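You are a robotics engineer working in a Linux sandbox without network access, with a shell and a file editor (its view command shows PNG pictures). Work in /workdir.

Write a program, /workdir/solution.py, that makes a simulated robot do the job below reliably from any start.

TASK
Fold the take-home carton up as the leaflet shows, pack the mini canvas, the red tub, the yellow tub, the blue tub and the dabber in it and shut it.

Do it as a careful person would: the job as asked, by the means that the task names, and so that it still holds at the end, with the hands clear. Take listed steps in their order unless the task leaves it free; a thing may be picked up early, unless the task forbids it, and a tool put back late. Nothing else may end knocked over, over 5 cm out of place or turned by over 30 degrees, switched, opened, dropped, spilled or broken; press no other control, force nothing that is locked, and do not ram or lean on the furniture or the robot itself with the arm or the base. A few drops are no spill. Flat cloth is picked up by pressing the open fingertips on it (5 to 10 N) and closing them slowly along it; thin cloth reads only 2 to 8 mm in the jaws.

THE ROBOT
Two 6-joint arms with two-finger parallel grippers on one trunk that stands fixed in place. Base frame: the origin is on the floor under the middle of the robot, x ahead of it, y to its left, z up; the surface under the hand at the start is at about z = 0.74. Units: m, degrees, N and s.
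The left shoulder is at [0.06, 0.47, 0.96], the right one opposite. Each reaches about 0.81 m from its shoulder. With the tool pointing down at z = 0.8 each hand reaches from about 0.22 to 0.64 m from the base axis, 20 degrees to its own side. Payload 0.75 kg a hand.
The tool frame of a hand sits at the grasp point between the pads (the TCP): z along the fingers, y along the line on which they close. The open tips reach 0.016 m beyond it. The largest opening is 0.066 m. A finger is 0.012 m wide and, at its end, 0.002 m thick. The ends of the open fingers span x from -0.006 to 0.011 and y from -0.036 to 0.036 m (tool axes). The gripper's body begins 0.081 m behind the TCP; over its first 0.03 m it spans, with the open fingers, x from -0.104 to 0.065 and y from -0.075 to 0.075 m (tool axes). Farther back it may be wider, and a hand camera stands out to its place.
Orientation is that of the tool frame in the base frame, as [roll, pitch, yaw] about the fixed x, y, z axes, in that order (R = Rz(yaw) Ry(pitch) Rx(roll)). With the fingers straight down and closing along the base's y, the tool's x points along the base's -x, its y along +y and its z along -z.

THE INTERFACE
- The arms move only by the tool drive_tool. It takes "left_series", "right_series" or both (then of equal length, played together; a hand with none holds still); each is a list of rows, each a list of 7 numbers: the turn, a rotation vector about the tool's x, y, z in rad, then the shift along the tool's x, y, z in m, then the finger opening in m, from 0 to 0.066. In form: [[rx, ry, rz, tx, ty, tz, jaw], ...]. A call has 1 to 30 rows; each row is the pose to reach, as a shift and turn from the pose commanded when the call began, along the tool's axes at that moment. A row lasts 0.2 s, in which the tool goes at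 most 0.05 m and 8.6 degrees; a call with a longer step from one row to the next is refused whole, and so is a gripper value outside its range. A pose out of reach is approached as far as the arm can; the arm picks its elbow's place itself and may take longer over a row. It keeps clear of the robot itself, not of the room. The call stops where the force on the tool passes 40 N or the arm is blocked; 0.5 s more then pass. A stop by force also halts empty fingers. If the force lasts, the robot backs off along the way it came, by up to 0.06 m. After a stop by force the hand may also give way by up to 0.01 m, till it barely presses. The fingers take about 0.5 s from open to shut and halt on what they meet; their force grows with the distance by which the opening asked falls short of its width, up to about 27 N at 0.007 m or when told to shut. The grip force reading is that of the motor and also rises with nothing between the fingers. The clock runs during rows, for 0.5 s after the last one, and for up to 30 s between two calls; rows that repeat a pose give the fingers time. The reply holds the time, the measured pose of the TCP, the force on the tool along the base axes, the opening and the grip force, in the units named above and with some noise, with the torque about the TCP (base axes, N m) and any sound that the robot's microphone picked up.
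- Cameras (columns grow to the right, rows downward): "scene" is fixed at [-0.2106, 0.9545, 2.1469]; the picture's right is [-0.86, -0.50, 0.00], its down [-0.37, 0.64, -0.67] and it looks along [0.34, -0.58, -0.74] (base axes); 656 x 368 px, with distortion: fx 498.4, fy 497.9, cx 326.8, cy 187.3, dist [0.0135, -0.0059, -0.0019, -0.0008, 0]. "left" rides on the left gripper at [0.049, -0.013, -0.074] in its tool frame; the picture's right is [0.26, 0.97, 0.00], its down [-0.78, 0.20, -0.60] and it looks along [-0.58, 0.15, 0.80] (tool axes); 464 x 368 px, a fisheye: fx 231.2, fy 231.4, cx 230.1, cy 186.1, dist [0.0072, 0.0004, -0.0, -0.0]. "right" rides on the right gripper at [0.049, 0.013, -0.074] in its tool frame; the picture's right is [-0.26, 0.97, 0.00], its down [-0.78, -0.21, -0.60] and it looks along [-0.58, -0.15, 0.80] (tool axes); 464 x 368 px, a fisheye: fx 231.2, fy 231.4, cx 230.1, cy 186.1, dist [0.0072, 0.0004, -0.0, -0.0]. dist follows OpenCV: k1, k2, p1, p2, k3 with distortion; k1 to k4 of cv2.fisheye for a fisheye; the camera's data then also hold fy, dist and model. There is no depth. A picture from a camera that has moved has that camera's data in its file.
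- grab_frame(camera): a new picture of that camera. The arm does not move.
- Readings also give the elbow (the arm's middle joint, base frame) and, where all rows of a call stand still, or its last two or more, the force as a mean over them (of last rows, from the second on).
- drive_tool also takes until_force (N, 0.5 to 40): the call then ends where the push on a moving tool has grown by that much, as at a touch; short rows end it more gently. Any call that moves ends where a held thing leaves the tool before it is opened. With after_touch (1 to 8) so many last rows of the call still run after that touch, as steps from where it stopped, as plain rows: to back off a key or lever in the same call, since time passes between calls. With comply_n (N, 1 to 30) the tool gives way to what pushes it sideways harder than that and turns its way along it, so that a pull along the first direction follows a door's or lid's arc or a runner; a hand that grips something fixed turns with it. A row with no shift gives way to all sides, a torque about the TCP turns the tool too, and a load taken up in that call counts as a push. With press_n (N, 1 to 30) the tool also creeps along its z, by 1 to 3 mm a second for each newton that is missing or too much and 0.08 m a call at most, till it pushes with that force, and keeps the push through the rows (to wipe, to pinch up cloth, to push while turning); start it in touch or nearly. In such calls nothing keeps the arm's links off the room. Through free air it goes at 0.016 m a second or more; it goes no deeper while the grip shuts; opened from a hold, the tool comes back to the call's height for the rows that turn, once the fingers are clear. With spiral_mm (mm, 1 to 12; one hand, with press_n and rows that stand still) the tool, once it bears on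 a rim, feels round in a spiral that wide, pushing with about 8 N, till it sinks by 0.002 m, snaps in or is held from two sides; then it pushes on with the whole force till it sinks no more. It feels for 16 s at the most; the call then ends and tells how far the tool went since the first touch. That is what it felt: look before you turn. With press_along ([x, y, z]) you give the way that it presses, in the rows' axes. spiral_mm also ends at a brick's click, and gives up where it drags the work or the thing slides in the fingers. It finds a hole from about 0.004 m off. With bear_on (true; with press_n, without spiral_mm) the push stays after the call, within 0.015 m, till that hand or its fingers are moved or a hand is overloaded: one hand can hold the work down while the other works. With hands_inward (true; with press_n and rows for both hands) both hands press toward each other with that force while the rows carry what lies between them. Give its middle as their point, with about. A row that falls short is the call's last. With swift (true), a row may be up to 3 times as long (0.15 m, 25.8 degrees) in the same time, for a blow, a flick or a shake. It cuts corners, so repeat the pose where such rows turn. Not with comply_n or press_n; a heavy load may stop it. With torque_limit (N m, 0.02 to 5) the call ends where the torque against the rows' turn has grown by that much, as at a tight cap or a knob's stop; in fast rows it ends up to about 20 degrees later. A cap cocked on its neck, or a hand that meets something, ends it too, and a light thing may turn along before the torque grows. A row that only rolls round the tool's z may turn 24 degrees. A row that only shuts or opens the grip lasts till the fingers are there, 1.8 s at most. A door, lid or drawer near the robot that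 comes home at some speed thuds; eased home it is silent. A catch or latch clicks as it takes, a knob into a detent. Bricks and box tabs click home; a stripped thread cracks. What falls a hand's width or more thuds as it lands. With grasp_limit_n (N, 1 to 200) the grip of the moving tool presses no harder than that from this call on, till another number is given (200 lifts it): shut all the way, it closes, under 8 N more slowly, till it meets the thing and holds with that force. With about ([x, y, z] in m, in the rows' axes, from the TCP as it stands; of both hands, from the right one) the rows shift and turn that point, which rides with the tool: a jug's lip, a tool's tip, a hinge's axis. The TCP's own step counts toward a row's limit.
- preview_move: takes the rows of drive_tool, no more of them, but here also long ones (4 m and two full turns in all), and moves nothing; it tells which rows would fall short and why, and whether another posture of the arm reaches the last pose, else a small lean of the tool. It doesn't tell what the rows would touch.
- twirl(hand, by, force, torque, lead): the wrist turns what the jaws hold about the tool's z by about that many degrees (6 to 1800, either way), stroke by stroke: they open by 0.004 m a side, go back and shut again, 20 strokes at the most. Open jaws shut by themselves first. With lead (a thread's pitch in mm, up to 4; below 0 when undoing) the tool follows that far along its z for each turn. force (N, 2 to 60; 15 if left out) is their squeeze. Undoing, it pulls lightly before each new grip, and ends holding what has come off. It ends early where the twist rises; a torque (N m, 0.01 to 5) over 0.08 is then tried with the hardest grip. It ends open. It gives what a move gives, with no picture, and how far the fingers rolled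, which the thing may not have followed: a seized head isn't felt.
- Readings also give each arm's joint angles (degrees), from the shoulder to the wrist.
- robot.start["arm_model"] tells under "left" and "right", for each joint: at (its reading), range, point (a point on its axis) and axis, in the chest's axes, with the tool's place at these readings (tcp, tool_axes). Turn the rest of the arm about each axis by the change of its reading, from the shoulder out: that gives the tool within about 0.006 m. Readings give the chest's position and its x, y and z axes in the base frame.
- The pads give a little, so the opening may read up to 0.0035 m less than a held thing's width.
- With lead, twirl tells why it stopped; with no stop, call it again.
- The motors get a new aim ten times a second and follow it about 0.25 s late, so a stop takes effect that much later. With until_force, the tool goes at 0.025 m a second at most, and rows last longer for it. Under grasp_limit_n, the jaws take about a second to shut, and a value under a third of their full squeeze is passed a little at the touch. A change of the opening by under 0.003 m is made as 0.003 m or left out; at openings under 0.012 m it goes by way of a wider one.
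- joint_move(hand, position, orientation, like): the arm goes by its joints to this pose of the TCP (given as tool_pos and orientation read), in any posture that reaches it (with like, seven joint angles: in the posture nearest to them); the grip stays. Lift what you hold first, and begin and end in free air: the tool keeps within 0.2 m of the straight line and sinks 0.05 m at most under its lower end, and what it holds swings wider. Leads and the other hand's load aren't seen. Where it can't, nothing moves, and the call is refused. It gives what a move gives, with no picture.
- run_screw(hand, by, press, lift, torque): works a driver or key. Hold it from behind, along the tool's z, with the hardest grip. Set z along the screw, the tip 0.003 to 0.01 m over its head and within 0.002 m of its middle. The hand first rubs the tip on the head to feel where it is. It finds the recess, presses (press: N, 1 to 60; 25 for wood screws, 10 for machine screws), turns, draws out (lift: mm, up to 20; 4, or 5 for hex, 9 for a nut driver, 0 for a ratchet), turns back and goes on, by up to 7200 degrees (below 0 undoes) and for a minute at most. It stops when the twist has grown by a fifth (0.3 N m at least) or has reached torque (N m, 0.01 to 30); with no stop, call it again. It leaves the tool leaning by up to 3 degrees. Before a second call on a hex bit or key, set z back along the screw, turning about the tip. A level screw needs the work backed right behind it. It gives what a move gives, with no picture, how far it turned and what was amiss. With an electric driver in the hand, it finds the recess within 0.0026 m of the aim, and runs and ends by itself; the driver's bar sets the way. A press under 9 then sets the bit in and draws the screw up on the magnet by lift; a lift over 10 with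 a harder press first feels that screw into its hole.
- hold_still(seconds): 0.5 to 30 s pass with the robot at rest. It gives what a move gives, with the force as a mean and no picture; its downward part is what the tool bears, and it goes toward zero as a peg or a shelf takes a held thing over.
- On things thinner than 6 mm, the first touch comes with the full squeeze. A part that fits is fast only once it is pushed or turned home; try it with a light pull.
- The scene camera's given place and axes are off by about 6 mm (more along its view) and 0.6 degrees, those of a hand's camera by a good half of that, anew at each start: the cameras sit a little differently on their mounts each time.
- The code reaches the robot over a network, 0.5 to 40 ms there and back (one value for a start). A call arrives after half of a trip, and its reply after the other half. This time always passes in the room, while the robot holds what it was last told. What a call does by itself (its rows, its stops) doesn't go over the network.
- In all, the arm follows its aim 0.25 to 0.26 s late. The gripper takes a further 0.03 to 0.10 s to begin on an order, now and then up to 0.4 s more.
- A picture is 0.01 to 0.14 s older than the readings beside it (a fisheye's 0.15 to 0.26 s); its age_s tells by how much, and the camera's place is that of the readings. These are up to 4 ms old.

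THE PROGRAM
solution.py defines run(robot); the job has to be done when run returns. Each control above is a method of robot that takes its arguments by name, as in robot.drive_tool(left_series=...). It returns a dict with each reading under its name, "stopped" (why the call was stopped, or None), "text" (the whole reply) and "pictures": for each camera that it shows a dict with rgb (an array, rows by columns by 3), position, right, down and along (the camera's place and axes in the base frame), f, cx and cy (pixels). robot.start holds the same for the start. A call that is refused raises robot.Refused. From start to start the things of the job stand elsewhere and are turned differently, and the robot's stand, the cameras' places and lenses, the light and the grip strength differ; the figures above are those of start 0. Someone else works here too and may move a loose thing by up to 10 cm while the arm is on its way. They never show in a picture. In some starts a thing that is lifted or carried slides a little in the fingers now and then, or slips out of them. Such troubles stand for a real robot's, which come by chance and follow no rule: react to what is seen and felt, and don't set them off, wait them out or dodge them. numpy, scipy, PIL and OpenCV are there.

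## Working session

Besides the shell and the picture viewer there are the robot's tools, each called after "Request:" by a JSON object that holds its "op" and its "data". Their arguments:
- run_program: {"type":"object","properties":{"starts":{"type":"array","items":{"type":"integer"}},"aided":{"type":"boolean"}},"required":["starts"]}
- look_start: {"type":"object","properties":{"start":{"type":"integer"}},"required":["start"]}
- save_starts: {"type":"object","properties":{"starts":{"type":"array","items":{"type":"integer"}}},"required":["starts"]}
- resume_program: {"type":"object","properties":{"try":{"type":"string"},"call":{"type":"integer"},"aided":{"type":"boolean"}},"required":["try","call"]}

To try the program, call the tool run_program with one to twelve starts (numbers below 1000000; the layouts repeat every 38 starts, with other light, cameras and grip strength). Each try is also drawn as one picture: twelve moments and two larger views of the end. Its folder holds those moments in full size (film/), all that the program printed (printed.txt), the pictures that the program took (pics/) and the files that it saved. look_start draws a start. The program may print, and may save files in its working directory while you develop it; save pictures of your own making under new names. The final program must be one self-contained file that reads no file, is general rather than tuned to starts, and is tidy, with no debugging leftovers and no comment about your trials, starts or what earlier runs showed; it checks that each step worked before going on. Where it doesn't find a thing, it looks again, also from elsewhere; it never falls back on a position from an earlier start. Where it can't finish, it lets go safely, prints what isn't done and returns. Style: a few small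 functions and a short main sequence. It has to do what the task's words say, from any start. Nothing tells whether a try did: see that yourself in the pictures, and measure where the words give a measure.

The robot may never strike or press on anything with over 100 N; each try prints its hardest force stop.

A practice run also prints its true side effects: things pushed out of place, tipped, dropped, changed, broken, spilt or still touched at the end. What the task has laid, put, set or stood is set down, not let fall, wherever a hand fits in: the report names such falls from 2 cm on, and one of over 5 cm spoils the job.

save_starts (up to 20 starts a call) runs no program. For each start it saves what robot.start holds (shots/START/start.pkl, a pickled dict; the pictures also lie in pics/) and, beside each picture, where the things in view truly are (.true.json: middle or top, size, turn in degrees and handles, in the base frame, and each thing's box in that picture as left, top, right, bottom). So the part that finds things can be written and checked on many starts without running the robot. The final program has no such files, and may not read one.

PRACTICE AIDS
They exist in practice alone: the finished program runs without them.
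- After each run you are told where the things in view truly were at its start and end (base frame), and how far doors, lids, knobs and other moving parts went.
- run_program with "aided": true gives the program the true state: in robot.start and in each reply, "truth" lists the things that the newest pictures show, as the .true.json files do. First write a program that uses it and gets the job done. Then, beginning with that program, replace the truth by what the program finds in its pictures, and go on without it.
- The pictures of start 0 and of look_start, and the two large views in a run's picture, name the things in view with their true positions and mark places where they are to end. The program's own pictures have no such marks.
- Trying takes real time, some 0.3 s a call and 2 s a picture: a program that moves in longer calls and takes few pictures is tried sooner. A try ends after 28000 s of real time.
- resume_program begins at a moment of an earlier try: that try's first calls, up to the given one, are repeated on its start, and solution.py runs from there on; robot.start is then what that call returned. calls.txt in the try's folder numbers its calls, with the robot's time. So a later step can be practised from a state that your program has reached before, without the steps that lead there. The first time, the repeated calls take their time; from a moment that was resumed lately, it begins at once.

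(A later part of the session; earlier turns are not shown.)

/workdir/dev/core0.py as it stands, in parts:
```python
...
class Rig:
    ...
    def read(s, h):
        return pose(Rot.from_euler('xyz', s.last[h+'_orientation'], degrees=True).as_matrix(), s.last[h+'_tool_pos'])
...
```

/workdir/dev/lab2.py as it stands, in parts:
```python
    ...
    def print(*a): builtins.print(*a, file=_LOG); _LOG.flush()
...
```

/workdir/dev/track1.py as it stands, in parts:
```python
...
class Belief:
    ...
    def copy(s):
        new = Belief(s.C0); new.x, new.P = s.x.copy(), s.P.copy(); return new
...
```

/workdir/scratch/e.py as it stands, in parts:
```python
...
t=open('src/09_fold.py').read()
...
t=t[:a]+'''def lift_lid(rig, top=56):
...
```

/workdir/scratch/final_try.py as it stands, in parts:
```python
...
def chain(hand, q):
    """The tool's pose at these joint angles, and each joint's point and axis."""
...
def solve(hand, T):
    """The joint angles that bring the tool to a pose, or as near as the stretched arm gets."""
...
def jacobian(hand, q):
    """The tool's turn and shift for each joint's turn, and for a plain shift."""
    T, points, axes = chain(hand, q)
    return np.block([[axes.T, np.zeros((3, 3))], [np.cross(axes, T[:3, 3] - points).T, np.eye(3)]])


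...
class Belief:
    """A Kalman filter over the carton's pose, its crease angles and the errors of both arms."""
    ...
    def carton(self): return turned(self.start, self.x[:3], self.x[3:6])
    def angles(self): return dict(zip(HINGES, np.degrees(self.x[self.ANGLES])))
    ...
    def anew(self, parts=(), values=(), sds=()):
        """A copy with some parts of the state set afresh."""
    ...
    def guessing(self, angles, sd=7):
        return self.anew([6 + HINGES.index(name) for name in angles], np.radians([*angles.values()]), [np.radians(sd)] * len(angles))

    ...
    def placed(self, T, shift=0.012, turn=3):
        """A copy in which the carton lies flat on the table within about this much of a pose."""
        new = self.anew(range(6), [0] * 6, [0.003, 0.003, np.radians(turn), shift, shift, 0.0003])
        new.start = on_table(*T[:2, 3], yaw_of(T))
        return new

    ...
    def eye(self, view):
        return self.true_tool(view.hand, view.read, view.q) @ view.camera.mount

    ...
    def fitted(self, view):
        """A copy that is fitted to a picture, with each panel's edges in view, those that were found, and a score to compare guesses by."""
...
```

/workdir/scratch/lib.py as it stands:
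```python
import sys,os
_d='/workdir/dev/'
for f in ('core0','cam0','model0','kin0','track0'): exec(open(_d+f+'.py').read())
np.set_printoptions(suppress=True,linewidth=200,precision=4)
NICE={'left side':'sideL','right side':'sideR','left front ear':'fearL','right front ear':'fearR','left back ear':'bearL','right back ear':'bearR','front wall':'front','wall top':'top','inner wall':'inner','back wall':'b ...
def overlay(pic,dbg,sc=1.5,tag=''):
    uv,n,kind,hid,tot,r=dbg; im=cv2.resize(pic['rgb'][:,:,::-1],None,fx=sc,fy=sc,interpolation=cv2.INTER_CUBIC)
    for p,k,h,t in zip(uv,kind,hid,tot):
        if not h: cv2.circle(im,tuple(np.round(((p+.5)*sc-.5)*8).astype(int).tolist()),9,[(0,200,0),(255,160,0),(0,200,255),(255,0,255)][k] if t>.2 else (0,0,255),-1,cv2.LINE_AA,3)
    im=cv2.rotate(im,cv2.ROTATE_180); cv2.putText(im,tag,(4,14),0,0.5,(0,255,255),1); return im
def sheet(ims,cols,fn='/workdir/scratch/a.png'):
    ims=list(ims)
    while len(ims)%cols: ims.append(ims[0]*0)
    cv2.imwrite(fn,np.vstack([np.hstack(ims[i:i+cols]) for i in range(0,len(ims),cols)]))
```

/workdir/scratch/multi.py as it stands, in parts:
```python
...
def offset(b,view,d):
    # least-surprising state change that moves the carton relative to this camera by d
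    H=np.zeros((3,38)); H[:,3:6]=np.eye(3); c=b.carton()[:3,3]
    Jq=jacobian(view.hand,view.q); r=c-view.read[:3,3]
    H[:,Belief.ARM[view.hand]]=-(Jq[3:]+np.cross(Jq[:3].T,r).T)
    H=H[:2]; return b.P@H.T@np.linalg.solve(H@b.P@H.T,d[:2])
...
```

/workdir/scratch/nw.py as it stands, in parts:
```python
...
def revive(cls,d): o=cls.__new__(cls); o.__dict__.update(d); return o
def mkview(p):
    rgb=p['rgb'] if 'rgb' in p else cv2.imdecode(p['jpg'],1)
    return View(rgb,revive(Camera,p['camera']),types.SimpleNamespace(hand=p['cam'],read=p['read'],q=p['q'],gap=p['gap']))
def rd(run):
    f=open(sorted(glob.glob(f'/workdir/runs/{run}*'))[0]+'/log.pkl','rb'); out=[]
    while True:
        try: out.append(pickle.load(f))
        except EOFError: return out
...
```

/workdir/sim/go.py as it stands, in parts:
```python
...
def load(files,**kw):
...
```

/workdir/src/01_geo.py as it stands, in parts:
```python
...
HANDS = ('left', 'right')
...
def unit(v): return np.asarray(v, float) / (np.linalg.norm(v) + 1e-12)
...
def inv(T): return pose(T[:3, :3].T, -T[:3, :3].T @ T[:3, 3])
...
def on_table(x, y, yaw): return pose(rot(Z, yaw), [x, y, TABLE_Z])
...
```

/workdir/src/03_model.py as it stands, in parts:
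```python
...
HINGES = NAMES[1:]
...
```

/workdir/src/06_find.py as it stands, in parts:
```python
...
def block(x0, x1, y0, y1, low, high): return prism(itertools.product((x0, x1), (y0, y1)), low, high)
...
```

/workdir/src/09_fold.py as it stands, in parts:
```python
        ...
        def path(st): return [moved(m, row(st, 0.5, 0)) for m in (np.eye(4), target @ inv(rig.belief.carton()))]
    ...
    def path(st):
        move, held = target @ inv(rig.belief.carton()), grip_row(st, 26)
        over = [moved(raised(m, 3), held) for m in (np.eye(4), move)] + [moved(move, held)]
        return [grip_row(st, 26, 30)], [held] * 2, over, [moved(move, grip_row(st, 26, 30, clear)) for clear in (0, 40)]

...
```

```bash
cd /workdir; ls -t scratch/*.py | xargs -n1 basename | tr '\n' ' '; echo; grep -l -i "grav\|torque" scratch/*.py sim/*.py old/*/* 2>/dev/null; ls sim; python3 - <<'E'
exec(open('/workdir/scratch/nw.py').read())
e=[e for e in rd('058_start25') if e['n']==666][0]
print(e['truth']['carton']); print(e['truth']['lid']); print(e['truth'].keys())
E
```

```text
multi3.py multi2.py multi.py t25.py backs.py t79.py false.py col4.py col3.py expo.py col2.py col.py e.py inhand2.py boards.py inhand.py placed.py downs.py holds.py lays.py final_try.py ed.py ears.py lifts.py home2.py home.py el.py ev.py mend2.py tilt.py rl.py sf.py 09_jam.py hold.py st.py pr2.py pr.py z.py looks.py heal.py conv.py nw.py reg.py p4.py p3.py tk.py tb.py fm2.py fm.py p2.py lv.py rd.py p1.py why.py lay.py zoom.py top.py w.py armfit2.py t.py lib.py armfit.py edge.py fing2.py fing.py bundle.py flatfit.py rect.py geo.py v.py 
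scratch/armfit.py
scratch/armfit2.py
sim/sim.py
batch.py
feas.py
go.py
go_old.py
sim.py
states.py
{'name': 'take-home carton', 'centre': [0.389, -0.089, 0.741], 'size': [0.183, 0.193, 0.003], 'yaw': 0.0, 'tilt': 0, 'foot_top_z': [0.74, 0.743]}
{'name': 'take-home carton lid', 'centre': [0.389, 0.125, 0.817], 'moves': 'turns', 'axis': [1.0, 0.0, 0.0], 'pivot': [0.389, 0.048, 0.768], 'now': -1.0, 'shut_open': [90.0, 0.0]}
dict_keys(['blue tub', 'fearR', 'lid', 'inside', 'carton', 'dabber', 'mini canvas', 'fearL', 'flap', 'yellow tub', 'front', 'red tub', 'wingL', 'inner', 'wingR', 'top'])
```

```bash
cd /workdir; cat scratch/armfit2.py | head -60; grep -n -i "grav\|torque" sim/sim.py | head; cat scratch/reg.py | head -30
```

```text
exec(open('/workdir/scratch/lib.py').read())
import glob
D=[]
for f in sorted(glob.glob('runs/0*/states.pkl')):
    S=pickle.load(open(f,'rb')); prev=None
    for n in sorted(S):
        s=pickle.loads(S[n]); r=s['last']
        if prev is not None and r['clock']==prev['clock']: continue
        for h in HANDS:
            if prev is None or prev[h+'_tool_pos']==r[h+'_tool_pos']: continue
            q=joints_of(h,r); T,P,A=chain(h,q)
            Tr=pose(Rot.from_euler('xyz',r[h+'_orientation'],degrees=True).as_matrix(),r[h+'_tool_pos'])
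            J=np.vstack([np.cross(A,T[:3,3]-P).T,A.T])
            e=np.r_[s['cmd'][h][:3,3]-Tr[:3,3],Rot.from_matrix(s['cmd'][h][:3,:3]@Tr[:3,:3].T).as_rotvec()]
            if np.linalg.norm(e)<1e-6 or abs(q[4])<20: continue
            dq=np.linalg.solve(J,e); tau=-J.T@np.r_[r[h+'_wrist_force'],r[h+'_ft_torque']]
            D.append(np.r_[np.degrees(dq),tau,q,q-joints_of(h,prev),Tr[2,3]-.74,np.linalg.norm((T-Tr)[:3,3]),h=='left'])
        prev=r
D=np.array(D); print(D.shape,'model err',np.percentile(D[:,25],[50,90,100])); F=D[D[:,24]>.028]; print(len(F))
for j in range(6):
    for nm,m in(('+big',F[:,18+j]>10),('+',(F[:,18+j]>1)&(F[:,18+j]<=10)),('-',(F[:,18+j]<-1)&(F[:,18+j]>=-10)),('-big',F[:,18+j]<-10)):
        if m.sum()>2: print(j,nm,m.sum(),'cmd-read',np.percentile(F[m,j],[20,50,80]).round(2),'tau',np.percentile(F[m,6+j],[20,50,80]).round(2))
27:        fing=''.join(f'<body name="{h}f{n}" gravcomp="1">{I(.05,i=1e-5)}<joint name="{h}f{n}" type="slide" axis="0 {s} 0" range="-.0005 .0331" armature=".2" damping="150"/>{g("finger"+n,f"""type="mesh" mesh="f{n}" """,col,P["mu_f"])}{box("root"+n,(-25,22),(s*7,s*30),(-81,-60))}</body>' for s,n in((1,'p'),(-1,'m')))
28:        B.append(f'''<body pos="{S(K.SHOULDER[h])}" gravcomp="1">{I(.5)}{J(0,"0 0 1")}
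29:<body gravcomp="1">{I(.8,".02 0 .2",.007)}{J(1,"0 1 0")}{g("upper",'type="capsule" size=".028" fromto="0 0 0 0 0 .3"')}
30:<body pos=".06 0 .3" gravcomp="1">{I(.3,".1 0 0")}{J(2,"0 1 0")}{g("fore",'type="capsule" size=".028" fromto="0 0 0 .3 0 0"')}
31:<body pos=".2 0 0" gravcomp="1">{I(.4,".05 0 0")}{J(3,"1 0 0")}
32:<body pos=".1 0 0" gravcomp="1">{I(.12,".04 0 0",1e-4)}{J(4,"0 1 0")}
33:<body gravcomp="1">{I(.6,".1 0 0")}{J(5,"1 0 0")}
145:            r.update({h+'_tool_pos':T[:3,3].round(4).tolist(),h+'_orientation':Rot.from_matrix(T[:3,:3]).as_euler('xyz',degrees=True).round(1).tolist(),h+'_wrist_force':w[:3].round(1).tolist(),h+'_ft_torque':w[3:].round(2).tolist(),
exec(open('/workdir/scratch/tk.py').read().split("if __name__")[0]); exec(open('/workdir/dev/eye1.py').read()); exec(open('/workdir/dev/rig2.py').read())
import types
N=types.ModuleType('N')
for f in sorted(glob.glob('/workdir/src/0[1-6]*.py')): exec(compile(open(f).read(),f,'exec'),N.__dict__)
print(len(E_POINT),len(N.EDGE_POINT),all(np.allclose(a,b) for n in PANELS for a,b in zip(PANELS[n][1:],N.PANELS[n][1:])),[N.PANELS[n][0] for n in N.NAMES]==[PANELS[n][0] for n in NAMES])
print(np.abs(aim(-Z,X)-N.downward(X)).max())
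for n in (0,3,7):
    st=pickle.load(open(f'/workdir/shots/{n}/start.pkl','rb'))
    for h in HANDS:
        a=Arm(h,st); c=Cam(st['pictures'][h]); M=fit_mount(c,inv(a.read)@c.T,a.gap); t=time.time(); C=N.Camera(st['pictures'][h],a.read,a.gap); print(abs(M-C.mount).max().round(6),round(time.time()-t,2),abs(N.solve(h,a.read)-solve(h,a.read)[0]).max().round(6),end=' | ')
print()
def nview(e,gap):
    c=N.Camera.__new__(N.Camera); p=e['pic']; c.f=np.array([p['f'],p['fy']]); c.centre=np.array([p['cx'],p['cy']]); c.bend=[*np.asarray(p['dist'])[3::-1],1]; c.mount=e['mount']; c.tint=np.zeros(3)
    return N.View(p['rgb'],c,types.SimpleNamespace(hand=e['cam'],read=e['read'],q=e['q'],gap=gap))
for e in list(cases('032_start8'))[::9]:
    B=e['B']; B.shaken(.003,1); t=time.time(); v=view(e); t0=time.time(); O=B.fitted(v); t1=time.time()
    M=N.Belief(); M.start,M.x,M.P=B.C0,B.x.copy(),B.P.copy(); w=nview(e,gap_of(e)); t2=time.time(); M=M.fitted(w)
    print(e['tag'],round(O.share,3),round(M.share,3),abs(O.x-M.x).max().round(5),round(t1-t0,2),round(time.time()-t2,2))
S=pickle.load(open('/workdir/scratch/survey.pkl','rb')); L=[e for e in S[8] if e['cam']!='scene']
V=[View(e['pic'],e['cam'],e['read'],e['q'],.066,e['mount']) for e in L]; W=[nview(e,.066) for e in L]
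for h in HANDS:
    t=table_tint([v for v in V if v.hand==h]); t2=N.table_tint([v for v in W if v.hand==h]); print(t,t2)
    for v,w in zip(V,W):
        if v.hand==h: v.tint=t; v.T=v.read@v.mount; w.camera.tint=t2
print(table_edge(V),N.table_edge(W))
for f,U,sh in ((find,V,SHAPES),(N.find,W,N.SHAPES)):
    t=time.time(); r=f(U[:2],carton_shape({}),np.array([.43,-.1,.74]),.2,range(-48,49,4),.005); r2=f(U[3:],sh['dabber'],np.array([.48,-.41,.746]),.26,range(0,360,12),.0025); print(r[0],r[1][:2,3],r2[0],r2[1][:2,3],time.time()-t)
```

```bash
cd /workdir; cat > scratch/truecam.py <<'E'
exec(open('/workdir/scratch/multi.py').read().split('def job')[0])
def job(run):
    out=[]; last={h:None for h in HANDS}
    for k,e in enumerate(rd(run)):
        if e['tag']!='look' or 'carton' not in e['truth'] or e['truth']['carton']['tilt']>0 or e['truth']['carton']['centre'][2]>.7415: continue
        if out and out[-1]['n']==e['n']: continue
        views=[mkview(p) for p in e['pics']]; t=e['truth']['carton']
        bs=[revive(Belief,dict(d,views=None)) for d in e['beliefs']]
        known={n:e['truth'][n]['now'] for n in HINGES if n in e['truth']}
        b=min(bs,key=lambda b:sum(abs(b.angles()[n]-v) for n,v in known.items()))
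        b=b.placed(on_table(*t['centre'][:2],t['yaw']),.0004,.3).anew([0,1],[0,0],[.001,.001]).guessing(known,.7)
        for v in views:
            s=Belief.ARM[v.hand]; idx=range(s.start,s.stop)
            sd=np.r_[np.radians([.7,.7,.8,1.5,1.5,1.5]),.003,.003,.003]
            n=b.anew(idx,b.x[s],sd); F=n.fitted(v)
            if F.edges.sum()<60: continue
            if F.share<.8:
                R=b.carton()[:3,:3]; D=[R@[dx*.010,dy*.010,0] for dx,dy in ((0,1),(0,-1),(1,0),(-1,0))]
                F=max([F]+[n.fitted2(v,F.x-n.x+offset(n,v,d),2) for d in D],key=lambda g:g.score)
            J=jacobian(v.hand,v.q)
            # likelihood over the six tool errors: posterior minus prior information
            Po,Pr=J@F.P[s,s]@J.T,J@n.P[s,s]@J.T; I=np.linalg.inv(Po)-np.linalg.inv(Pr); eta=np.linalg.solve(Po,J@F.x[s])-np.linalg.solve(Pr,J@n.x[s])
            out.append(dict(run=run,n=e['n'],hand=v.hand,doing=e['doing'],q=v.q,read=v.read,err=J@F.x[s],Po=Po,I=I,eta=eta,share=F.share,edges=F.edges.sum(),filt=b.x[s].copy(),x=F.x[s].copy()))
    return out
if __name__=='__main__':
    runs=[os.path.basename(d) for p in sys.argv[1:] for d in sorted(glob.glob(f'/workdir/runs/{p}*'))]
    with mp.Pool(2) as p: R=sum(p.map(job,runs,1),[])
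    pickle.dump(R,open('/workdir/scratch/truecam.pkl','wb')); print(len(R))
E
time python3 scratch/truecam.py 057 058
```

```text
1689
real	1m50.714s
user	3m36.669s
sys	0m0.532s
```

```bash
cd /workdir; cat > scratch/truereg.py <<'E'
exec(open('/workdir/scratch/nw.py').read())
R=[r for r in pickle.load(open('/workdir/scratch/truecam.pkl','rb')) if r['share']>.74 and r['edges']>90]
print(len(R))
def feats(hand,q):
    T,P,A=chain(hand,q); f={}
    def tq(j,r): return A[j]@np.cross(r,-Z)
    for j in range(1,6):
        if j<5: f[f'{j}z']=(j,tq(j,T[:3,2]))
        f[f'{j}x']=(j,tq(j,T[:3,0]))
        if j<3: f[f'{j}f']=(j,tq(j,unit(P[3]-P[2])))
        if j<2: f[f'{j}u']=(j,tq(j,unit(P[2]-P[1])))
    return f
groups=sorted({(r['run'],r['hand']) for r in R})
def fit(names,local,noise,verbose=1,prior_extra=1.5):
    # per group: 6 joint offsets, 3 shifts, plus local terms; global: named features
    G=len(names); H=np.eye(G)*1e-2; g=np.zeros(G); parts=[]
    for key in groups:
        rows=[r for r in R if (r['run'],r['hand'])==key]; As=[];Bs=[];Ws=[];ys=[]
        for r in rows:
            J=jacobian(r['hand'],r['q']); f=feats(r['hand'],r['q']); T=r['read']
            A=np.array([J[:,f[n][0]]*f[n][1]*np.radians(1) for n in names]).reshape(G,6).T
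            cols=[J*np.r_[np.radians([1,1,1,2,2,2]),[.002]*3]]
            if 'mount' in local: cols.append(np.block([[T[:3,:3]*np.radians(.4),np.zeros((3,3))],[np.zeros((3,3)),T[:3,:3]*.001]]))
            if 'cyc' in local: cols+= [J[:,:6]*np.radians(prior_extra)*fn(np.radians(r['q'])) for fn in (np.sin,np.cos)]
            if 'scale' in local: cols.append(J[:,:6]*np.radians(r['q'])*.01)
            if 'grav' in local: cols.append(np.array([J[:,f[n][0]]*f[n][1]*np.radians(.5) for n in ('1f','2f','3z','4z','5x')]).T)
            N=r['Po']+J@np.diag(np.r_[np.radians(noise),[.0007]*3]**2)@J.T
            L=np.linalg.inv(np.linalg.cholesky(N)); As.append(L@A); Bs.append(L@np.hstack(cols)); ys.append(L@r['err']); Ws.append(np.log(np.diag(L)).sum())
        A,B,y=np.vstack(As),np.vstack(Bs),np.concatenate(ys); K=B.T@B+np.eye(B.shape[1]); M=np.linalg.inv(K)
        H+=A.T@A-A.T@B@M@B.T@A; g+=A.T@y-A.T@B@M@B.T@y; parts.append((A,B,y,M,rows,sum(Ws)-.5*np.linalg.slogdet(K)[1]))
    c=np.linalg.solve(H,g) if G else np.zeros(0); ll=0; res=[]; offs=[]
    for A,B,y,M,rows,w in parts:
        y2=y-A@c; a=M@B.T@y2; ll+=w-.5*(y2@y2-y2@B@a); offs.append(a)
        e=(y2-B@a).reshape(-1,6); res+=list((e**2).sum(1))
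    if verbose: print(local,noise,'ll',round(ll),'chi2',np.mean(res).round(1),np.median(res).round(1),{n:round(v,2) for n,v in zip(names,c)})
    return ll,c,np.array(offs)
allf=list(feats('left',np.array([1,2,30,4,50,6.])))
if __name__=='__main__':
    nz=[.15,.15,.2,.5,.5,.5]
    for names,local in (([],()),([],('mount',)),(allf,('mount',)),(allf,('mount','grav')),(allf,('mount','scale')),(allf,('mount','cyc'))):
        ll,c,offs=fit(names,local,nz)
        print('   offs mean',(offs[:,:6].mean(0)*[1,1,1,2,2,2]).round(2),'sd',(offs[:,:6].std(0)*[1,1,1,2,2,2]).round(2))
E
python3 scratch/truereg.py
```

```text
1330
() [0.15, 0.15, 0.2, 0.5, 0.5, 0.5] ll 39835 chi2 3.0 2.0 {}
   offs mean [-0.2   0.01  0.13  0.44 -0.34 -0.22] sd [0.76 0.31 0.37 2.39 1.24 1.94]
('mount',) [0.15, 0.15, 0.2, 0.5, 0.5, 0.5] ll 39779 chi2 2.8 1.7 {}
   offs mean [-0.2  -0.02  0.14  0.46 -0.31 -0.21] sd [0.76 0.29 0.36 2.38 1.23 1.86]
('mount',) [0.15, 0.15, 0.2, 0.5, 0.5, 0.5] ll 39812 chi2 2.7 1.7 {'1z': np.float64(0.05), '1x': np.float64(-0.1), '1f': np.float64(0.28), '1u': np.float64(-0.09), '2z': np.float64(0.03), '2x': np.float64(0.18), '2f': np.float64(0.14), '3z': np.float64(0.08), '3x': np.float64(-0.02), '4z': np.float64(-0.05), '4x': np.float64(-0.1), '5x': np.float64(-0.03)}
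   offs mean [-0.2  -0.25  0.08  0.45 -0.35 -0.22] sd [0.76 0.29 0.35 2.38 1.23 1.86]
('mount', 'grav') [0.15, 0.15, 0.2, 0.5, 0.5, 0.5] ll 39759 chi2 2.7 1.7 {'1z': np.float64(0.06), '1x': np.float64(-0.1), '1f': np.float64(0.26), '1u': np.float64(-0.08), '2z': np.float64(0.02), '2x': np.float64(0.18), '2f': np.float64(0.13), '3z': np.float64(0.07), '3x': np.float64(-0.02), '4z': np.float64(-0.05), '4x': np.float64(-0.09), '5x': np.float64(-0.02)}
   offs mean [-0.2  -0.24  0.09  0.46 -0.35 -0.22] sd [0.76 0.27 0.31 2.38 1.24 1.86]
('mount', 'scale') [0.15, 0.15, 0.2, 0.5, 0.5, 0.5] ll 39578 chi2 2.6 1.7 {'1z': np.float64(0.04), '1x': np.float64(-0.1), '1f': np.float64(0.23), '1u': np.float64(-0.21), '2z': np.float64(0.07), '2x': np.float64(0.18), '2f': np.float64(0.11), '3z': np.float64(0.04), '3x': np.float64(-0.02), '4z': np.float64(-0.03), '4x': np.float64(-0.09), '5x': np.float64(-0.02)}
   offs mean [-0.21 -0.2   0.11  0.46 -0.4  -0.21] sd [0.75 0.35 0.42 2.37 1.22 1.86]
('mount', 'cyc') [0.15, 0.15, 0.2, 0.5, 0.5, 0.5] ll 39203 chi2 2.6 1.6 {'1z': np.float64(0.03), '1x': np.float64(-0.1), '1f': np.float64(0.28), '1u': np.float64(-0.23), '2z': np.float64(0.1), '2x': np.float64(0.18), '2f': np.float64(-0.11), '3z': np.float64(-0.12), '3x': np.float64(-0.02), '4z': np.float64(0.03), '4x': np.float64(-0.08), '5x': np.float64(-0.08)}
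   offs mean [-0.05 -0.02  0.15  0.45 -0.31 -0.18] sd [0.47 0.21 0.33 1.83 0.88 1.83]
```

```bash
cd /workdir; cat > scratch/truereg2.py <<'E'
exec(open('/workdir/scratch/truereg.py').read().split("if __name__")[0].replace("[.0007]*3","[SH]*3"))
SH=.0003
nz=[.1,.1,.1,.25,.25,.25]
best=fit([],(),nz)[0]
for it in range(2):
    for j in range(6):
        for v in (.03,.06,.1,.15,.25,.35,.5):
            t=list(nz); t[j]=v; ll=fit([],(),t,0)[0]
            if ll>best: best,nz=ll,t
    print(nz,round(best))
ll,c,offs=fit([],(),nz); print('sd',(offs.std(0)*[1,1,1,2,2,2,2,2,2]).round(2),'mean',(offs.mean(0)*[1,1,1,2,2,2,2,2,2]).round(2))
fit(allf,(),nz); fit([],('mount',),nz); fit(['1f','2f','2x'],(),nz); fit([],('scale',),nz)
for key,o in zip(groups,offs):
    rows=[r for r in R if (r['run'],r['hand'])==key]
    if key[0][-2:] in('25','79','76'):
        print(key,len(rows),(o*[1,1,1,2,2,2,2,2,2]).round(1))
        for r in rows[::max(1,len(rows)//7)]: print('    ',r['n'],r['doing'],'filter',np.degrees(r['filt'][:6]).round(1),(r['filt'][6:]*1000).round(0),'view',np.degrees(r['x'][:6]).round(1),(r['x'][6:]*1000).round(0))
E
time python3 scratch/truereg2.py
```

```text
1330
() [0.1, 0.1, 0.1, 0.25, 0.25, 0.25] ll 40958 chi2 5.3 3.4 {}
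[0.1, 0.1, 0.03, 0.1, 0.25, 0.06] 41219
[0.1, 0.1, 0.03, 0.1, 0.25, 0.06] 41219
() [0.1, 0.1, 0.03, 0.1, 0.25, 0.06] ll 41219 chi2 6.3 4.1 {}
sd [0.73 0.29 0.33 2.37 1.27 1.95 2.55 2.07 1.46] mean [-0.16  0.05  0.07  0.45 -0.3  -0.18 -0.37 -0.31  0.71]
() [0.1, 0.1, 0.03, 0.1, 0.25, 0.06] ll 41421 chi2 6.0 4.0 {'1z': np.float64(0.0), '1x': np.float64(-0.08), '1f': np.float64(0.23), '1u': np.float64(-0.09), '2z': np.float64(0.12), '2x': np.float64(0.18), '2f': np.float64(0.24), '3z': np.float64(0.07), '3x': np.float64(0.05), '4z': np.float64(0.02), '4x': np.float64(-0.04), '5x': np.float64(0.0)}
('mount',) [0.1, 0.1, 0.03, 0.1, 0.25, 0.06] ll 41317 chi2 5.7 3.7 {}
() [0.1, 0.1, 0.03, 0.1, 0.25, 0.06] ll 41360 chi2 6.1 4.1 {'1f': np.float64(0.04), '2f': np.float64(0.35), '2x': np.float64(0.1)}
('scale',) [0.1, 0.1, 0.03, 0.1, 0.25, 0.06] ll 41063 chi2 5.8 3.8 {}
('057_start76', 'left') 22 [ 0.7  0.1 -0.1 -3.3 -2.1  0.4 -2.8  3.2  0.8]
     6 None filter [0. 0. 0. 0. 0. 0.] [0. 0. 0.] view [ 0.1 -0.3 -0.2 -3.3 -1.1 -0.7] [-0.  1. -0.]
     132 fold_ear filter [ 1.  -0.1 -0.  -3.1 -2.   0.6] [ 1.  2. -1.] view [ 0.6 -0.2  0.3 -3.3 -2.   0.4] [-2.  4. -1.]
     314 roll_front filter [ 1.2 -0.3  0.5 -2.8 -2.5  0.2] [2. 0. 0.] view [ 0.8 -0.6  0.9 -3.6 -2.5  0.3] [-1.  2.  0.]
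     485 lay filter [ 1.2 -0.   0.2 -3.  -2.4 -0.1] [1. 1. 0.] view [ 0.9 -0.1  0.6 -3.6 -1.9  0.5] [-0.  1.  1.]
     525 lift_lid filter [ 1.5 -0.2 -0.  -2.9 -2.1  0.6] [1. 1. 0.] view [ 0.9 -0.2  0.3 -3.6 -2.1  0.8] [-1.  1.  0.]
     575 place filter [ 1.4  0.2 -0.4 -3.3 -2.2  0.7] [1. 2. 1.] view [ 1.   0.2 -0.2 -4.3 -1.3  1. ] [0. 2. 1.]
     643 shut filter [ 1.8  0.6 -0.7 -3.4 -1.8  0.9] [1. 2. 3.] view [ 0.8  0.4 -0.3 -2.7 -1.9  0.4] [-2. -0.  3.]
     686 shut filter [ 1.6  0.3 -0.1 -2.8 -3.3  1.5] [ 1. -0.  2.] view [ 1.2  0.8  0.3 -4.8 -2.7  2.9] [-0.  1.  0.]
('057_start76', 'right') 25 [-0.5  0.2  0.2  2.3 -2.5  0.6 -4.7 -3.   3.7]
     6 None filter [0. 0. 0. 0. 0. 0.] [0. 0. 0.] view [-0.  -0.5  0.4  2.  -2.   0.9] [-2. -2. -2.]
     25 lift filter [-0.8 -0.4  0.6  2.4 -2.5  0.2] [-0. -2. -1.] view [-0.4 -0.5  0.9  2.4 -2.2  0.5] [-3. -3. -1.]
     63 lay filter [-0.7 -0.5  0.4  2.3 -2.4  0.4] [-0. -2. -1.] view [-0.3 -0.7  0.8  2.3 -2.2  0.9] [-5. -4. -1.]
     132 fold_ear filter [-1.  -0.6 -0.3  3.1 -1.6  0. ] [ 1. -3. -2.] view [-0.5 -0.4  0.5  2.4 -1.9  0.9] [-4. -3. -3.]
     277 roll_front filter [-0.9 -0.4 -0.1  2.3 -2.2  0.5] [ 0. -2. -0.] view [-0.7 -0.9  0.7  2.3 -2.3  0.4] [-4. -2.  1.]
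     485 lay filter [-0.9  0.1 -0.2  2.1 -2.5  0.1] [ 0. -1.  1.] view [-0.3  0.   0.2  2.7 -2.1  0.5] [-2. -3.  1.]
     541 raise_back filter [-1.   0.3 -0.5  2.  -2.2  0.7] [-0. -2.  1.] view [-1.2  0.2  0.   2.3 -0.4  1.3] [-1. -4.  2.]
     657 shut filter [-1.3  0.8 -0.8  1.8 -2.4 -0.1] [-1. -2.  2.] view [-0.8  0.2  0.1  2.6 -2.4 -0.1] [-6. -2.  3.]
     686 shut filter [-0.8  0.2 -1.3  2.3 -3.   1.5] [-1. -1.  1.] view [-0.4 -0.1 -0.3  1.5 -2.3  1.9] [-5. -1.  3.]
('057_start79', 'left') 21 [-0.8  0.6 -0.1  3.8  1.  -0.5  2.8 -3.9  2.3]
     6 None filter [0. 0. 0. 0. 0. 0.] [0. 0. 0.] view [-0.3  0.3  0.2  3.5  0.7  0.3] [-0. -1. -0.]
     168 fold_ear filter [-0.4  0.4  0.1  4.1  1.5 -0.2] [ 0. -1.  2.] view [-0.7  0.8 -0.2  3.6  1.3 -0.4] [ 3. -3.  1.]
     354 roll_front filter [-0.6  0.4  0.2  4.3  0.4 -0.5] [ 1. -2.  3.] view [-1.1  0.6  0.3  4.9 -0.  -1.1] [ 0. -4.  2.]
     512 lift filter [-1.1  0.2 -0.2  4.6  1.9 -0.8] [ 1. -3.  4.] view [-0.9  0.7 -0.3  4.2  1.8 -0.8] [ 3. -4.  3.]
     756 raise_back filter [-2.1  1.5 -1.3  4.3  1.5 -2. ] [0. 2. 2.] view [-1.7  1.1 -1.7  4.   1.  -1.7] [1. 2. 3.]
     878 place filter [-1.8  0.1  0.7  5.   2.4 -1.5] [ 3. -1.  3.] view [-1.3  0.4  0.4  4.5  0.5 -1. ] [ 5. -1.  2.]
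     926 place filter [-1.1 -0.   0.3  5.1  2.5  0.8] [3. 1. 3.] view [-0.9  0.5  0.2  3.8  0.2  0.5] [ 5. -0.  1.]
('057_start79', 'right') 45 [-0.3 -0.7  0.9  1.3 -0.1 -4.3  3.2 -1.3 -0.2]
     6 None filter [0. 0. 0. 0. 0. 0.] [0. 0. 0.] view [ 0.2  0.2  0.4  0.7 -0.3 -3.6] [ 1. -2. -1.]
     65 lift filter [-0.3 -0.3  0.3  1.5  0.5 -4.5] [ 1.  0. -1.] view [-0.6 -0.2  0.3  1.6  0.4 -4.3] [ 2. -0. -1.]
     181 fold_ear filter [ 0.  -0.3  0.2  1.5 -0.1 -4.3] [ 2. -1.  0.] view [-0.4 -0.3  0.3  1.8 -0.2 -5.1] [ 2. -2. -0.]
     440 lift filter [ 0.  -0.5  0.7  1.4  0.2 -4. ] [2. 1. 1.] view [-0.2 -0.3  0.7  0.9 -0.  -4.5] [3. 1. 0.]
     687 lift filter [-0.6 -0.6  1.   2.1 -0.5 -4.6] [-1.  0.  0.] view [-0.7 -0.5  0.9  2.1  0.2 -5.3] [0. 1. 0.]
     771 raise_back filter [-0.1 -0.5  0.6  1.2 -0.3 -4. ] [-1. -1.  0.] view [-0.7 -0.6  0.7  1.3  0.3 -4.9] [-0. -3.  0.]
     848 carry filter [ 0.3 -0.7  0.5  2.   0.1 -4.6] [-1. -2. -0.] view [-0.4 -0.5  0.1  1.4  0.9 -4. ] [ 1. -0.  0.]
     1045 shut filter [-0.3 -0.9  0.8  1.3  0.2 -5.2] [-1. -3. -3.] view [-0.  -0.7  0.2  0.9  0.3 -3.2] [ 2. -2. -1.]
('058_start25', 'left') 15 [-1.8  0.5 -0.3  6.9  0.9 -0.8  0.6 -5.2  0.2]
     6 None filter [0. 0. 0. 0. 0. 0.] [0. 0. 0.] view [-0.5  0.3  0.1  5.8  0.2  0.7] [-0. -1. -0.]
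     205 fold_ear filter [-1.8  0.3  0.3  7.3  0.7 -1.3] [-1. -2.  1.] view [-2.   0.6 -0.5  7.5  1.3 -1.2] [ 4. -5.  1.]
     337 roll_front filter [-1.4  0.4  0.1  7.6  0.6 -1.3] [-1. -3.  3.] view [-1.9  0.7 -0.2  7.   0.4 -1.1] [ 0. -5.  2.]
     515 lay filter [-1.6  0.4  0.2  7.1  0.6 -1.3] [-1. -3.  3.] view [-2.   0.4  0.   6.6 -0.2 -0.9] [-1. -4.  3.]
     540 lift_lid filter [-1.3  0.2  0.3  7.6  0.2 -1.1] [-1. -3.  3.] view [-2.1  0.4 -0.   7.7  0.2 -1.7] [ 0. -7.  4.]
     554 raise_back filter [-1.5  0.3  0.3  7.4  0.3 -1. ] [-1. -3.  4.] view [-1.9  0.1  0.1  6.8  0.3 -0.4] [-2. -5.  4.]
     620 place filter [-1.2  0.7 -0.2  7.3  1.9 -1.1] [-1. -3.  4.] view [-1.6  1.  -0.7  6.7  1.4 -0.9] [-0. -6.  3.]
     666 shut filter [-0.9  0.9 -1.   6.5  1.  -0.2] [-1. -2.  4.] view [-1.9  1.3 -0.7  6.6  0.6 -0.2] [-2. -5.  3.]
('058_start25', 'right') 69 [-0.7 -0.1  0.1  1.8 -0.9  0.5 -1.4 -1.   0.4]
     6 None filter [0. 0. 0. 0. 0. 0.] [0. 0. 0.] view [-0.2 -0.2  0.5  1.6 -1.1  0.6] [-1. -2. -2.]
     172 fold_ear filter [-0.1 -0.3  0.2  2.  -0.6  0.5] [ 0.  1. -1.] view [-0.7 -0.1  0.3  2.1 -0.4  0.3] [ 1.  0. -1.]
     474 lift filter [-0.1  0.3 -0.   1.8 -1.  -0.3] [-1.  3.  3.] view [-0.7  0.2  0.3  1.4 -1.   0.5] [-2.  1.  3.]
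     691 shut filter [-0.4  1.1 -0.4  1.7 -1.4 -1.3] [-2.  2.  4.] view [-1.1  0.9 -0.1  2.6 -0.9 -1.2] [-3. -1.  4.]
     765 shut filter [-1.4  0.2  0.1  2.3 -0.9 -0.9] [-1.  4.  1.] view [-0.9 -0.1  0.4  1.4 -1.4  0.4] [-4.  4. -0.]
     836 shut filter [-0.7 -1.1  1.   1.2 -0.9  0.7] [ 0.  4. -2.] view [-1.2 -1.2  1.   1.8 -1.1  0.6] [ 0.  2. -2.]
     918 shut filter [-1.  -1.5  1.4  2.2 -1.5  0.6] [ 1.  4. -2.] view [-0.3 -1.1  1.6  0.6 -1.7  1.4] [-1.  6. -3.]
     988 carry filter [-1.9 -1.3  1.8  1.3 -1.1 -0.9] [ 2.  5. -2.] view [-1.5 -1.6  1.6  2.7 -0.7 -0.3] [ 1.  6. -1.]
real	0m51.022s
user	0m50.970s
sys	0m0.044s
```

```bash
cd /workdir; ls; wc -l src/*; cat src/05_track.py
```

```text
__pycache__
b.sh
dev
f.sh
final.py
g.sh
old
pics
r.sh
runs
scratch
seg.sh
shots
sim
solution.py
src
start0
    70 src/01_geo.py
    64 src/02_kin.py
    91 src/03_model.py
    92 src/04_view.py
   136 src/05_track.py
    92 src/06_find.py
   259 src/07_rig.py
   189 src/08_plan.py
   490 src/09_fold.py
   165 src/10_pack.py
   209 src/11_job.py
  1857 total
# ---------------------------------------------------------------- Keeping track of the carton

class Belief:
    """A Kalman filter over the carton's pose, its crease angles and the errors of both arms."""
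    ANGLES, ARM = slice(6, 20), {'left': slice(20, 29), 'right': slice(29, 38)}

    def __init__(self):
        self.start, self.x = on_table(0, 0, 0), np.zeros(38)
        self.P = np.diag(np.square([0.003] * 20 + [*np.radians([0.5, 0.6, 0.8, 2, 2, 2]), 0.002, 0.002, 0.002] * 2))
        self.views, self.score, self.edges, self.found = None, 0., np.zeros(len(NAMES)), np.zeros(len(NAMES))

    @property
    def share(self): return self.found.sum() / (self.edges.sum() + 5)
    def carton(self): return turned(self.start, self.x[:3], self.x[3:6])
    def angles(self): return dict(zip(HINGES, np.degrees(self.x[self.ANGLES])))
    def frames(self): return self.carton() @ np.array([*fold(self.angles()).values()])
    def loosen(self, part, sd): self.P[part, part] += np.diag(np.square(sd))

    def points(self):
        frames = self.frames()[EDGE_PANEL]
        return np.einsum('nij,nj->ni', frames[:, :3, :3], EDGE_POINT) + frames[:, :3, 3]

    def anew(self, parts=(), values=(), sds=()):
        """A copy with some parts of the state set afresh."""
        new = Belief()
        new.start, new.x, new.P = self.start, self.x.copy(), self.P.copy()
        for i, value, sd in zip(parts, values, sds):
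            new.P[i, :] = new.P[:, i] = 0
            new.x[i], new.P[i, i] = value, sd ** 2
        return new

    def guessing(self, angles, sd=7):
        return self.anew([6 + HINGES.index(name) for name in angles], np.radians([*angles.values()]), [np.radians(sd)] * len(angles))

    def jostled(self, shift):
        """A copy in which the carton may have been pushed by about this much."""
        new = self.anew()
        new.loosen(slice(2, 5), [5 * shift, shift, shift])
        return new

    def placed(self, T, shift=0.012, turn=3):
        """A copy in which the carton lies flat on the table within about this much of a pose."""
        new = self.anew(range(6), [0] * 6, [0.003, 0.003, np.radians(turn), shift, shift, 0.0003])
        new.start = on_table(*T[:2, 3], yaw_of(T))
        return new

    def true_tool(self, hand, T, q, sense=1):
        """Where a tool that is read at T really is; with sense -1, the reverse."""
        error = sense * jacobian(hand, q) @ self.x[self.ARM[hand]]
        return turned(T, error[:3], error[3:])

    def eye(self, view):
        return self.true_tool(view.hand, view.read, view.q) @ view.camera.mount

    def sight(self, view):
        """The edges in view: pixel, normal, kind (face, far side of a cut, fold, flat crease), whether they lie against the
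        table, the derivative of their shift by the state, their panel and their weight."""
        frames, eye, project = self.frames(), self.eye(view), view.camera.project
        R, top, crease = frames[EDGE_PANEL, :3, :3], EDGE_POINT[:, 2] > 0, EDGE_CREASE >= 0
        bend = np.where(crease, self.x[5 + EDGE_CREASE], 0)
        out, up = np.einsum('nij,nj->ni', R, EDGE_OUT), R[:, :, 2] * np.where(top, 1, -1)[:, None]
        p = self.points() - out * (top * np.tan(np.clip(bend, 0, 2.1) / 2) * CARD / 2)[:, None]
        uv, far = project(p, eye), norm(eye[:3, 3] - p)
        face, cut = (((eye[:3, 3] - p) * normal).sum(1) / far > 0.05 for normal in (up, out))
        k = np.flatnonzero((face | cut & ~crease) & (uv > 3).all(1) & (uv < np.subtract(view.rgb.shape[1::-1], 4)).all(1) & (p[:, 2] > TABLE_Z - 0.02))
        k = k[view.fingers[uv[k, 1].astype(int), uv[k, 0].astype(int)] == 0]
        hits = panel_hits(frames, eye[:3, 3], p[k])
        for own in (EDGE_PANEL, np.where(crease, EDGE_CREASE, EDGE_PANEL)):
            hits[own[k], np.arange(len(k))] = np.inf
        clear = hits.min(0) > 1 - 0.0005 / far[k]
        k, backed = k[clear], np.isfinite(hits.min(0)[clear])
        p, uv, face, cut, crease, bend, out, up = (a[k] for a in (p, uv, face, cut, crease, bend, out, up))
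        by_shift = np.stack([(project(p + 1e-4 * e, eye) - uv) / 1e-4 for e in np.eye(3)], -1)
        along = np.einsum('nij,nj->ni', by_shift, np.cross(up, out))
        normal = along[:, ::-1] * [1, -1] / norm(along)[:, None]
        normal *= np.sign(np.einsum('ni,nij,nj->n', normal, by_shift, np.where(face[:, None], out, up)))[:, None]
        g = np.einsum('ni,nij->nj', normal, by_shift)
        J = np.zeros((len(k), 38))
        J[:, :6] = np.c_[np.cross(p - frames[0, :3, 3], g), g]
        for j, name in enumerate(HINGES):
            J[:, 6 + j] = MOVED_BY[EDGE_PANEL[k], j] * (np.cross(p - apply(frames[j + 1], PANELS[name][1]), g) @ frames[j + 1, :3, :3] @ PANELS[name][2])
        J[:, self.ARM[view.hand]] = -np.c_[np.cross(p - view.read[:3, 3], g), g] @ jacobian(view.hand, view.q)
        kind = np.where(crease, np.where(abs(bend) < 0.45, 3, 2), np.where(face, np.where(cut | ~backed, 0, 2), 1))
        thin = abs((g * up).sum(1)) * CARD < 2.5
        outline = ~backed & (kind != 3) & (~cut | crease | thin & (p[:, 2] > TABLE_Z + 0.015))
        weight = np.clip(norm(along) / 800, 0, 1) * ~(thin & (kind == 1)) * np.array([1, 0.5, 0.5, 0.25])[kind]
        return [a[weight > 0] for a in (uv, normal, kind, outline, J, EDGE_PANEL[k], weight)]

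    def fitted(self, view):
        """A copy that is fitted to a picture, with each panel's edges in view, those that were found, and a score to compare guesses by."""
        new, info = self.anew(), np.linalg.inv(self.P)
        for doubt in (1, 0.6, 0.35, 0.2, 0.12, 0.07, 0.04, 0, 0):
            uv, normal, kind, outline, J, panel, weight = new.sight(view)
            if len(uv) < 15:
                return self.anew()
            sd = np.clip(doubt * np.sqrt(((J @ self.P) * J).sum(1)), 0, 20) + 0.8
            d, strength, hidden = view.edge_profiles(uv, normal, kind, outline, int(min(40, 2.5 * np.percentile(sd, 90))))
            before, after = np.roll(strength, 1, 1), np.roll(strength, -1, 1)
            likely = ((strength >= before) & (strength > after) & (abs(d) < d[-1])) * np.clip((strength - 0.012) / 0.08, 0, 1) * (1 + strength)
            at = d + (d[1] - d[0]) * np.clip((after - before) / (2 * (2 * strength - before - after) + 1e-6), -0.5, 0.5)
            weight, change = weight * ~hidden, np.zeros(38)
            for _ in range(4):
                pull = likely * np.exp(-0.5 * ((at - (J @ change)[:, None]) / sd[:, None]) ** 2)
                total = pull.sum(1)
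                trust = weight / (total + 0.15) / (2 * sd) ** 2
                A = J.T @ (J * (trust * total)[:, None]) + info
                change = np.linalg.solve(A, J.T @ (trust * (pull * at).sum(1)) - info @ (new.x - self.x))
            new.x += change
        P, moved = np.linalg.inv(A), new.x - self.x
        new.edges, new.found = (np.bincount(panel, part, len(NAMES)) for part in (weight, weight * (total > 0.15)))
        new.P, new.score = (P + P.T) / 2, (1.7 * new.found - 0.7 * new.edges).sum() - 0.5 * moved @ info @ moved
        new.debug = uv, normal, kind, hidden, total, (pull * at).sum(1) / (total + 1e-9) #dev
        return new

    def seeing(self, views):
        """A copy that is fitted to those of the pictures that bear it out."""
        new, fits = self.anew(), []
        for view in views:
            fits.append(new.fitted(view))
            new = fits[-1] if fits[-1].share > 0.45 else new
        new.views = views
        new.score, new.edges, new.found = (sum(parts) for parts in zip(*((fit.score, fit.edges, fit.found) for fit in fits)))
        new.fits = " ".join(f"{fit.share:.2f}x{fit.edges.sum():.0f}" for fit in fits) #dev
        return new

    def mended(self, views, fixed):
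        """This fitted belief, or a clearly better one with other angles for the panels that fit worst."""
        best, lack = self, (self.edges - 1.3 * self.found) * [name in HINGES and name not in fixed for name in NAMES]
        for i in [i for i in lack.argsort()[:-3:-1] if lack[i] > 3]:
            angles = best.angles()[NAMES[i]] + np.array([0, -14, 14, -30, 30, -48])
            same, *others = (best.guessing({NAMES[i]: angle}, 6).seeing(views) for angle in angles[(angles > -25) & (angles < 115) | (angles == angles[0])])
            rivals = [rival for rival in others if rival.found[i] > max(same.found[i] + 4, 0.75 * rival.edges[i]) and rival.score > same.score + 6]
            best = max(rivals, key=lambda belief: belief.score, default=same if same.found[i] > best.found[i] + 4 else best)
        return best
```

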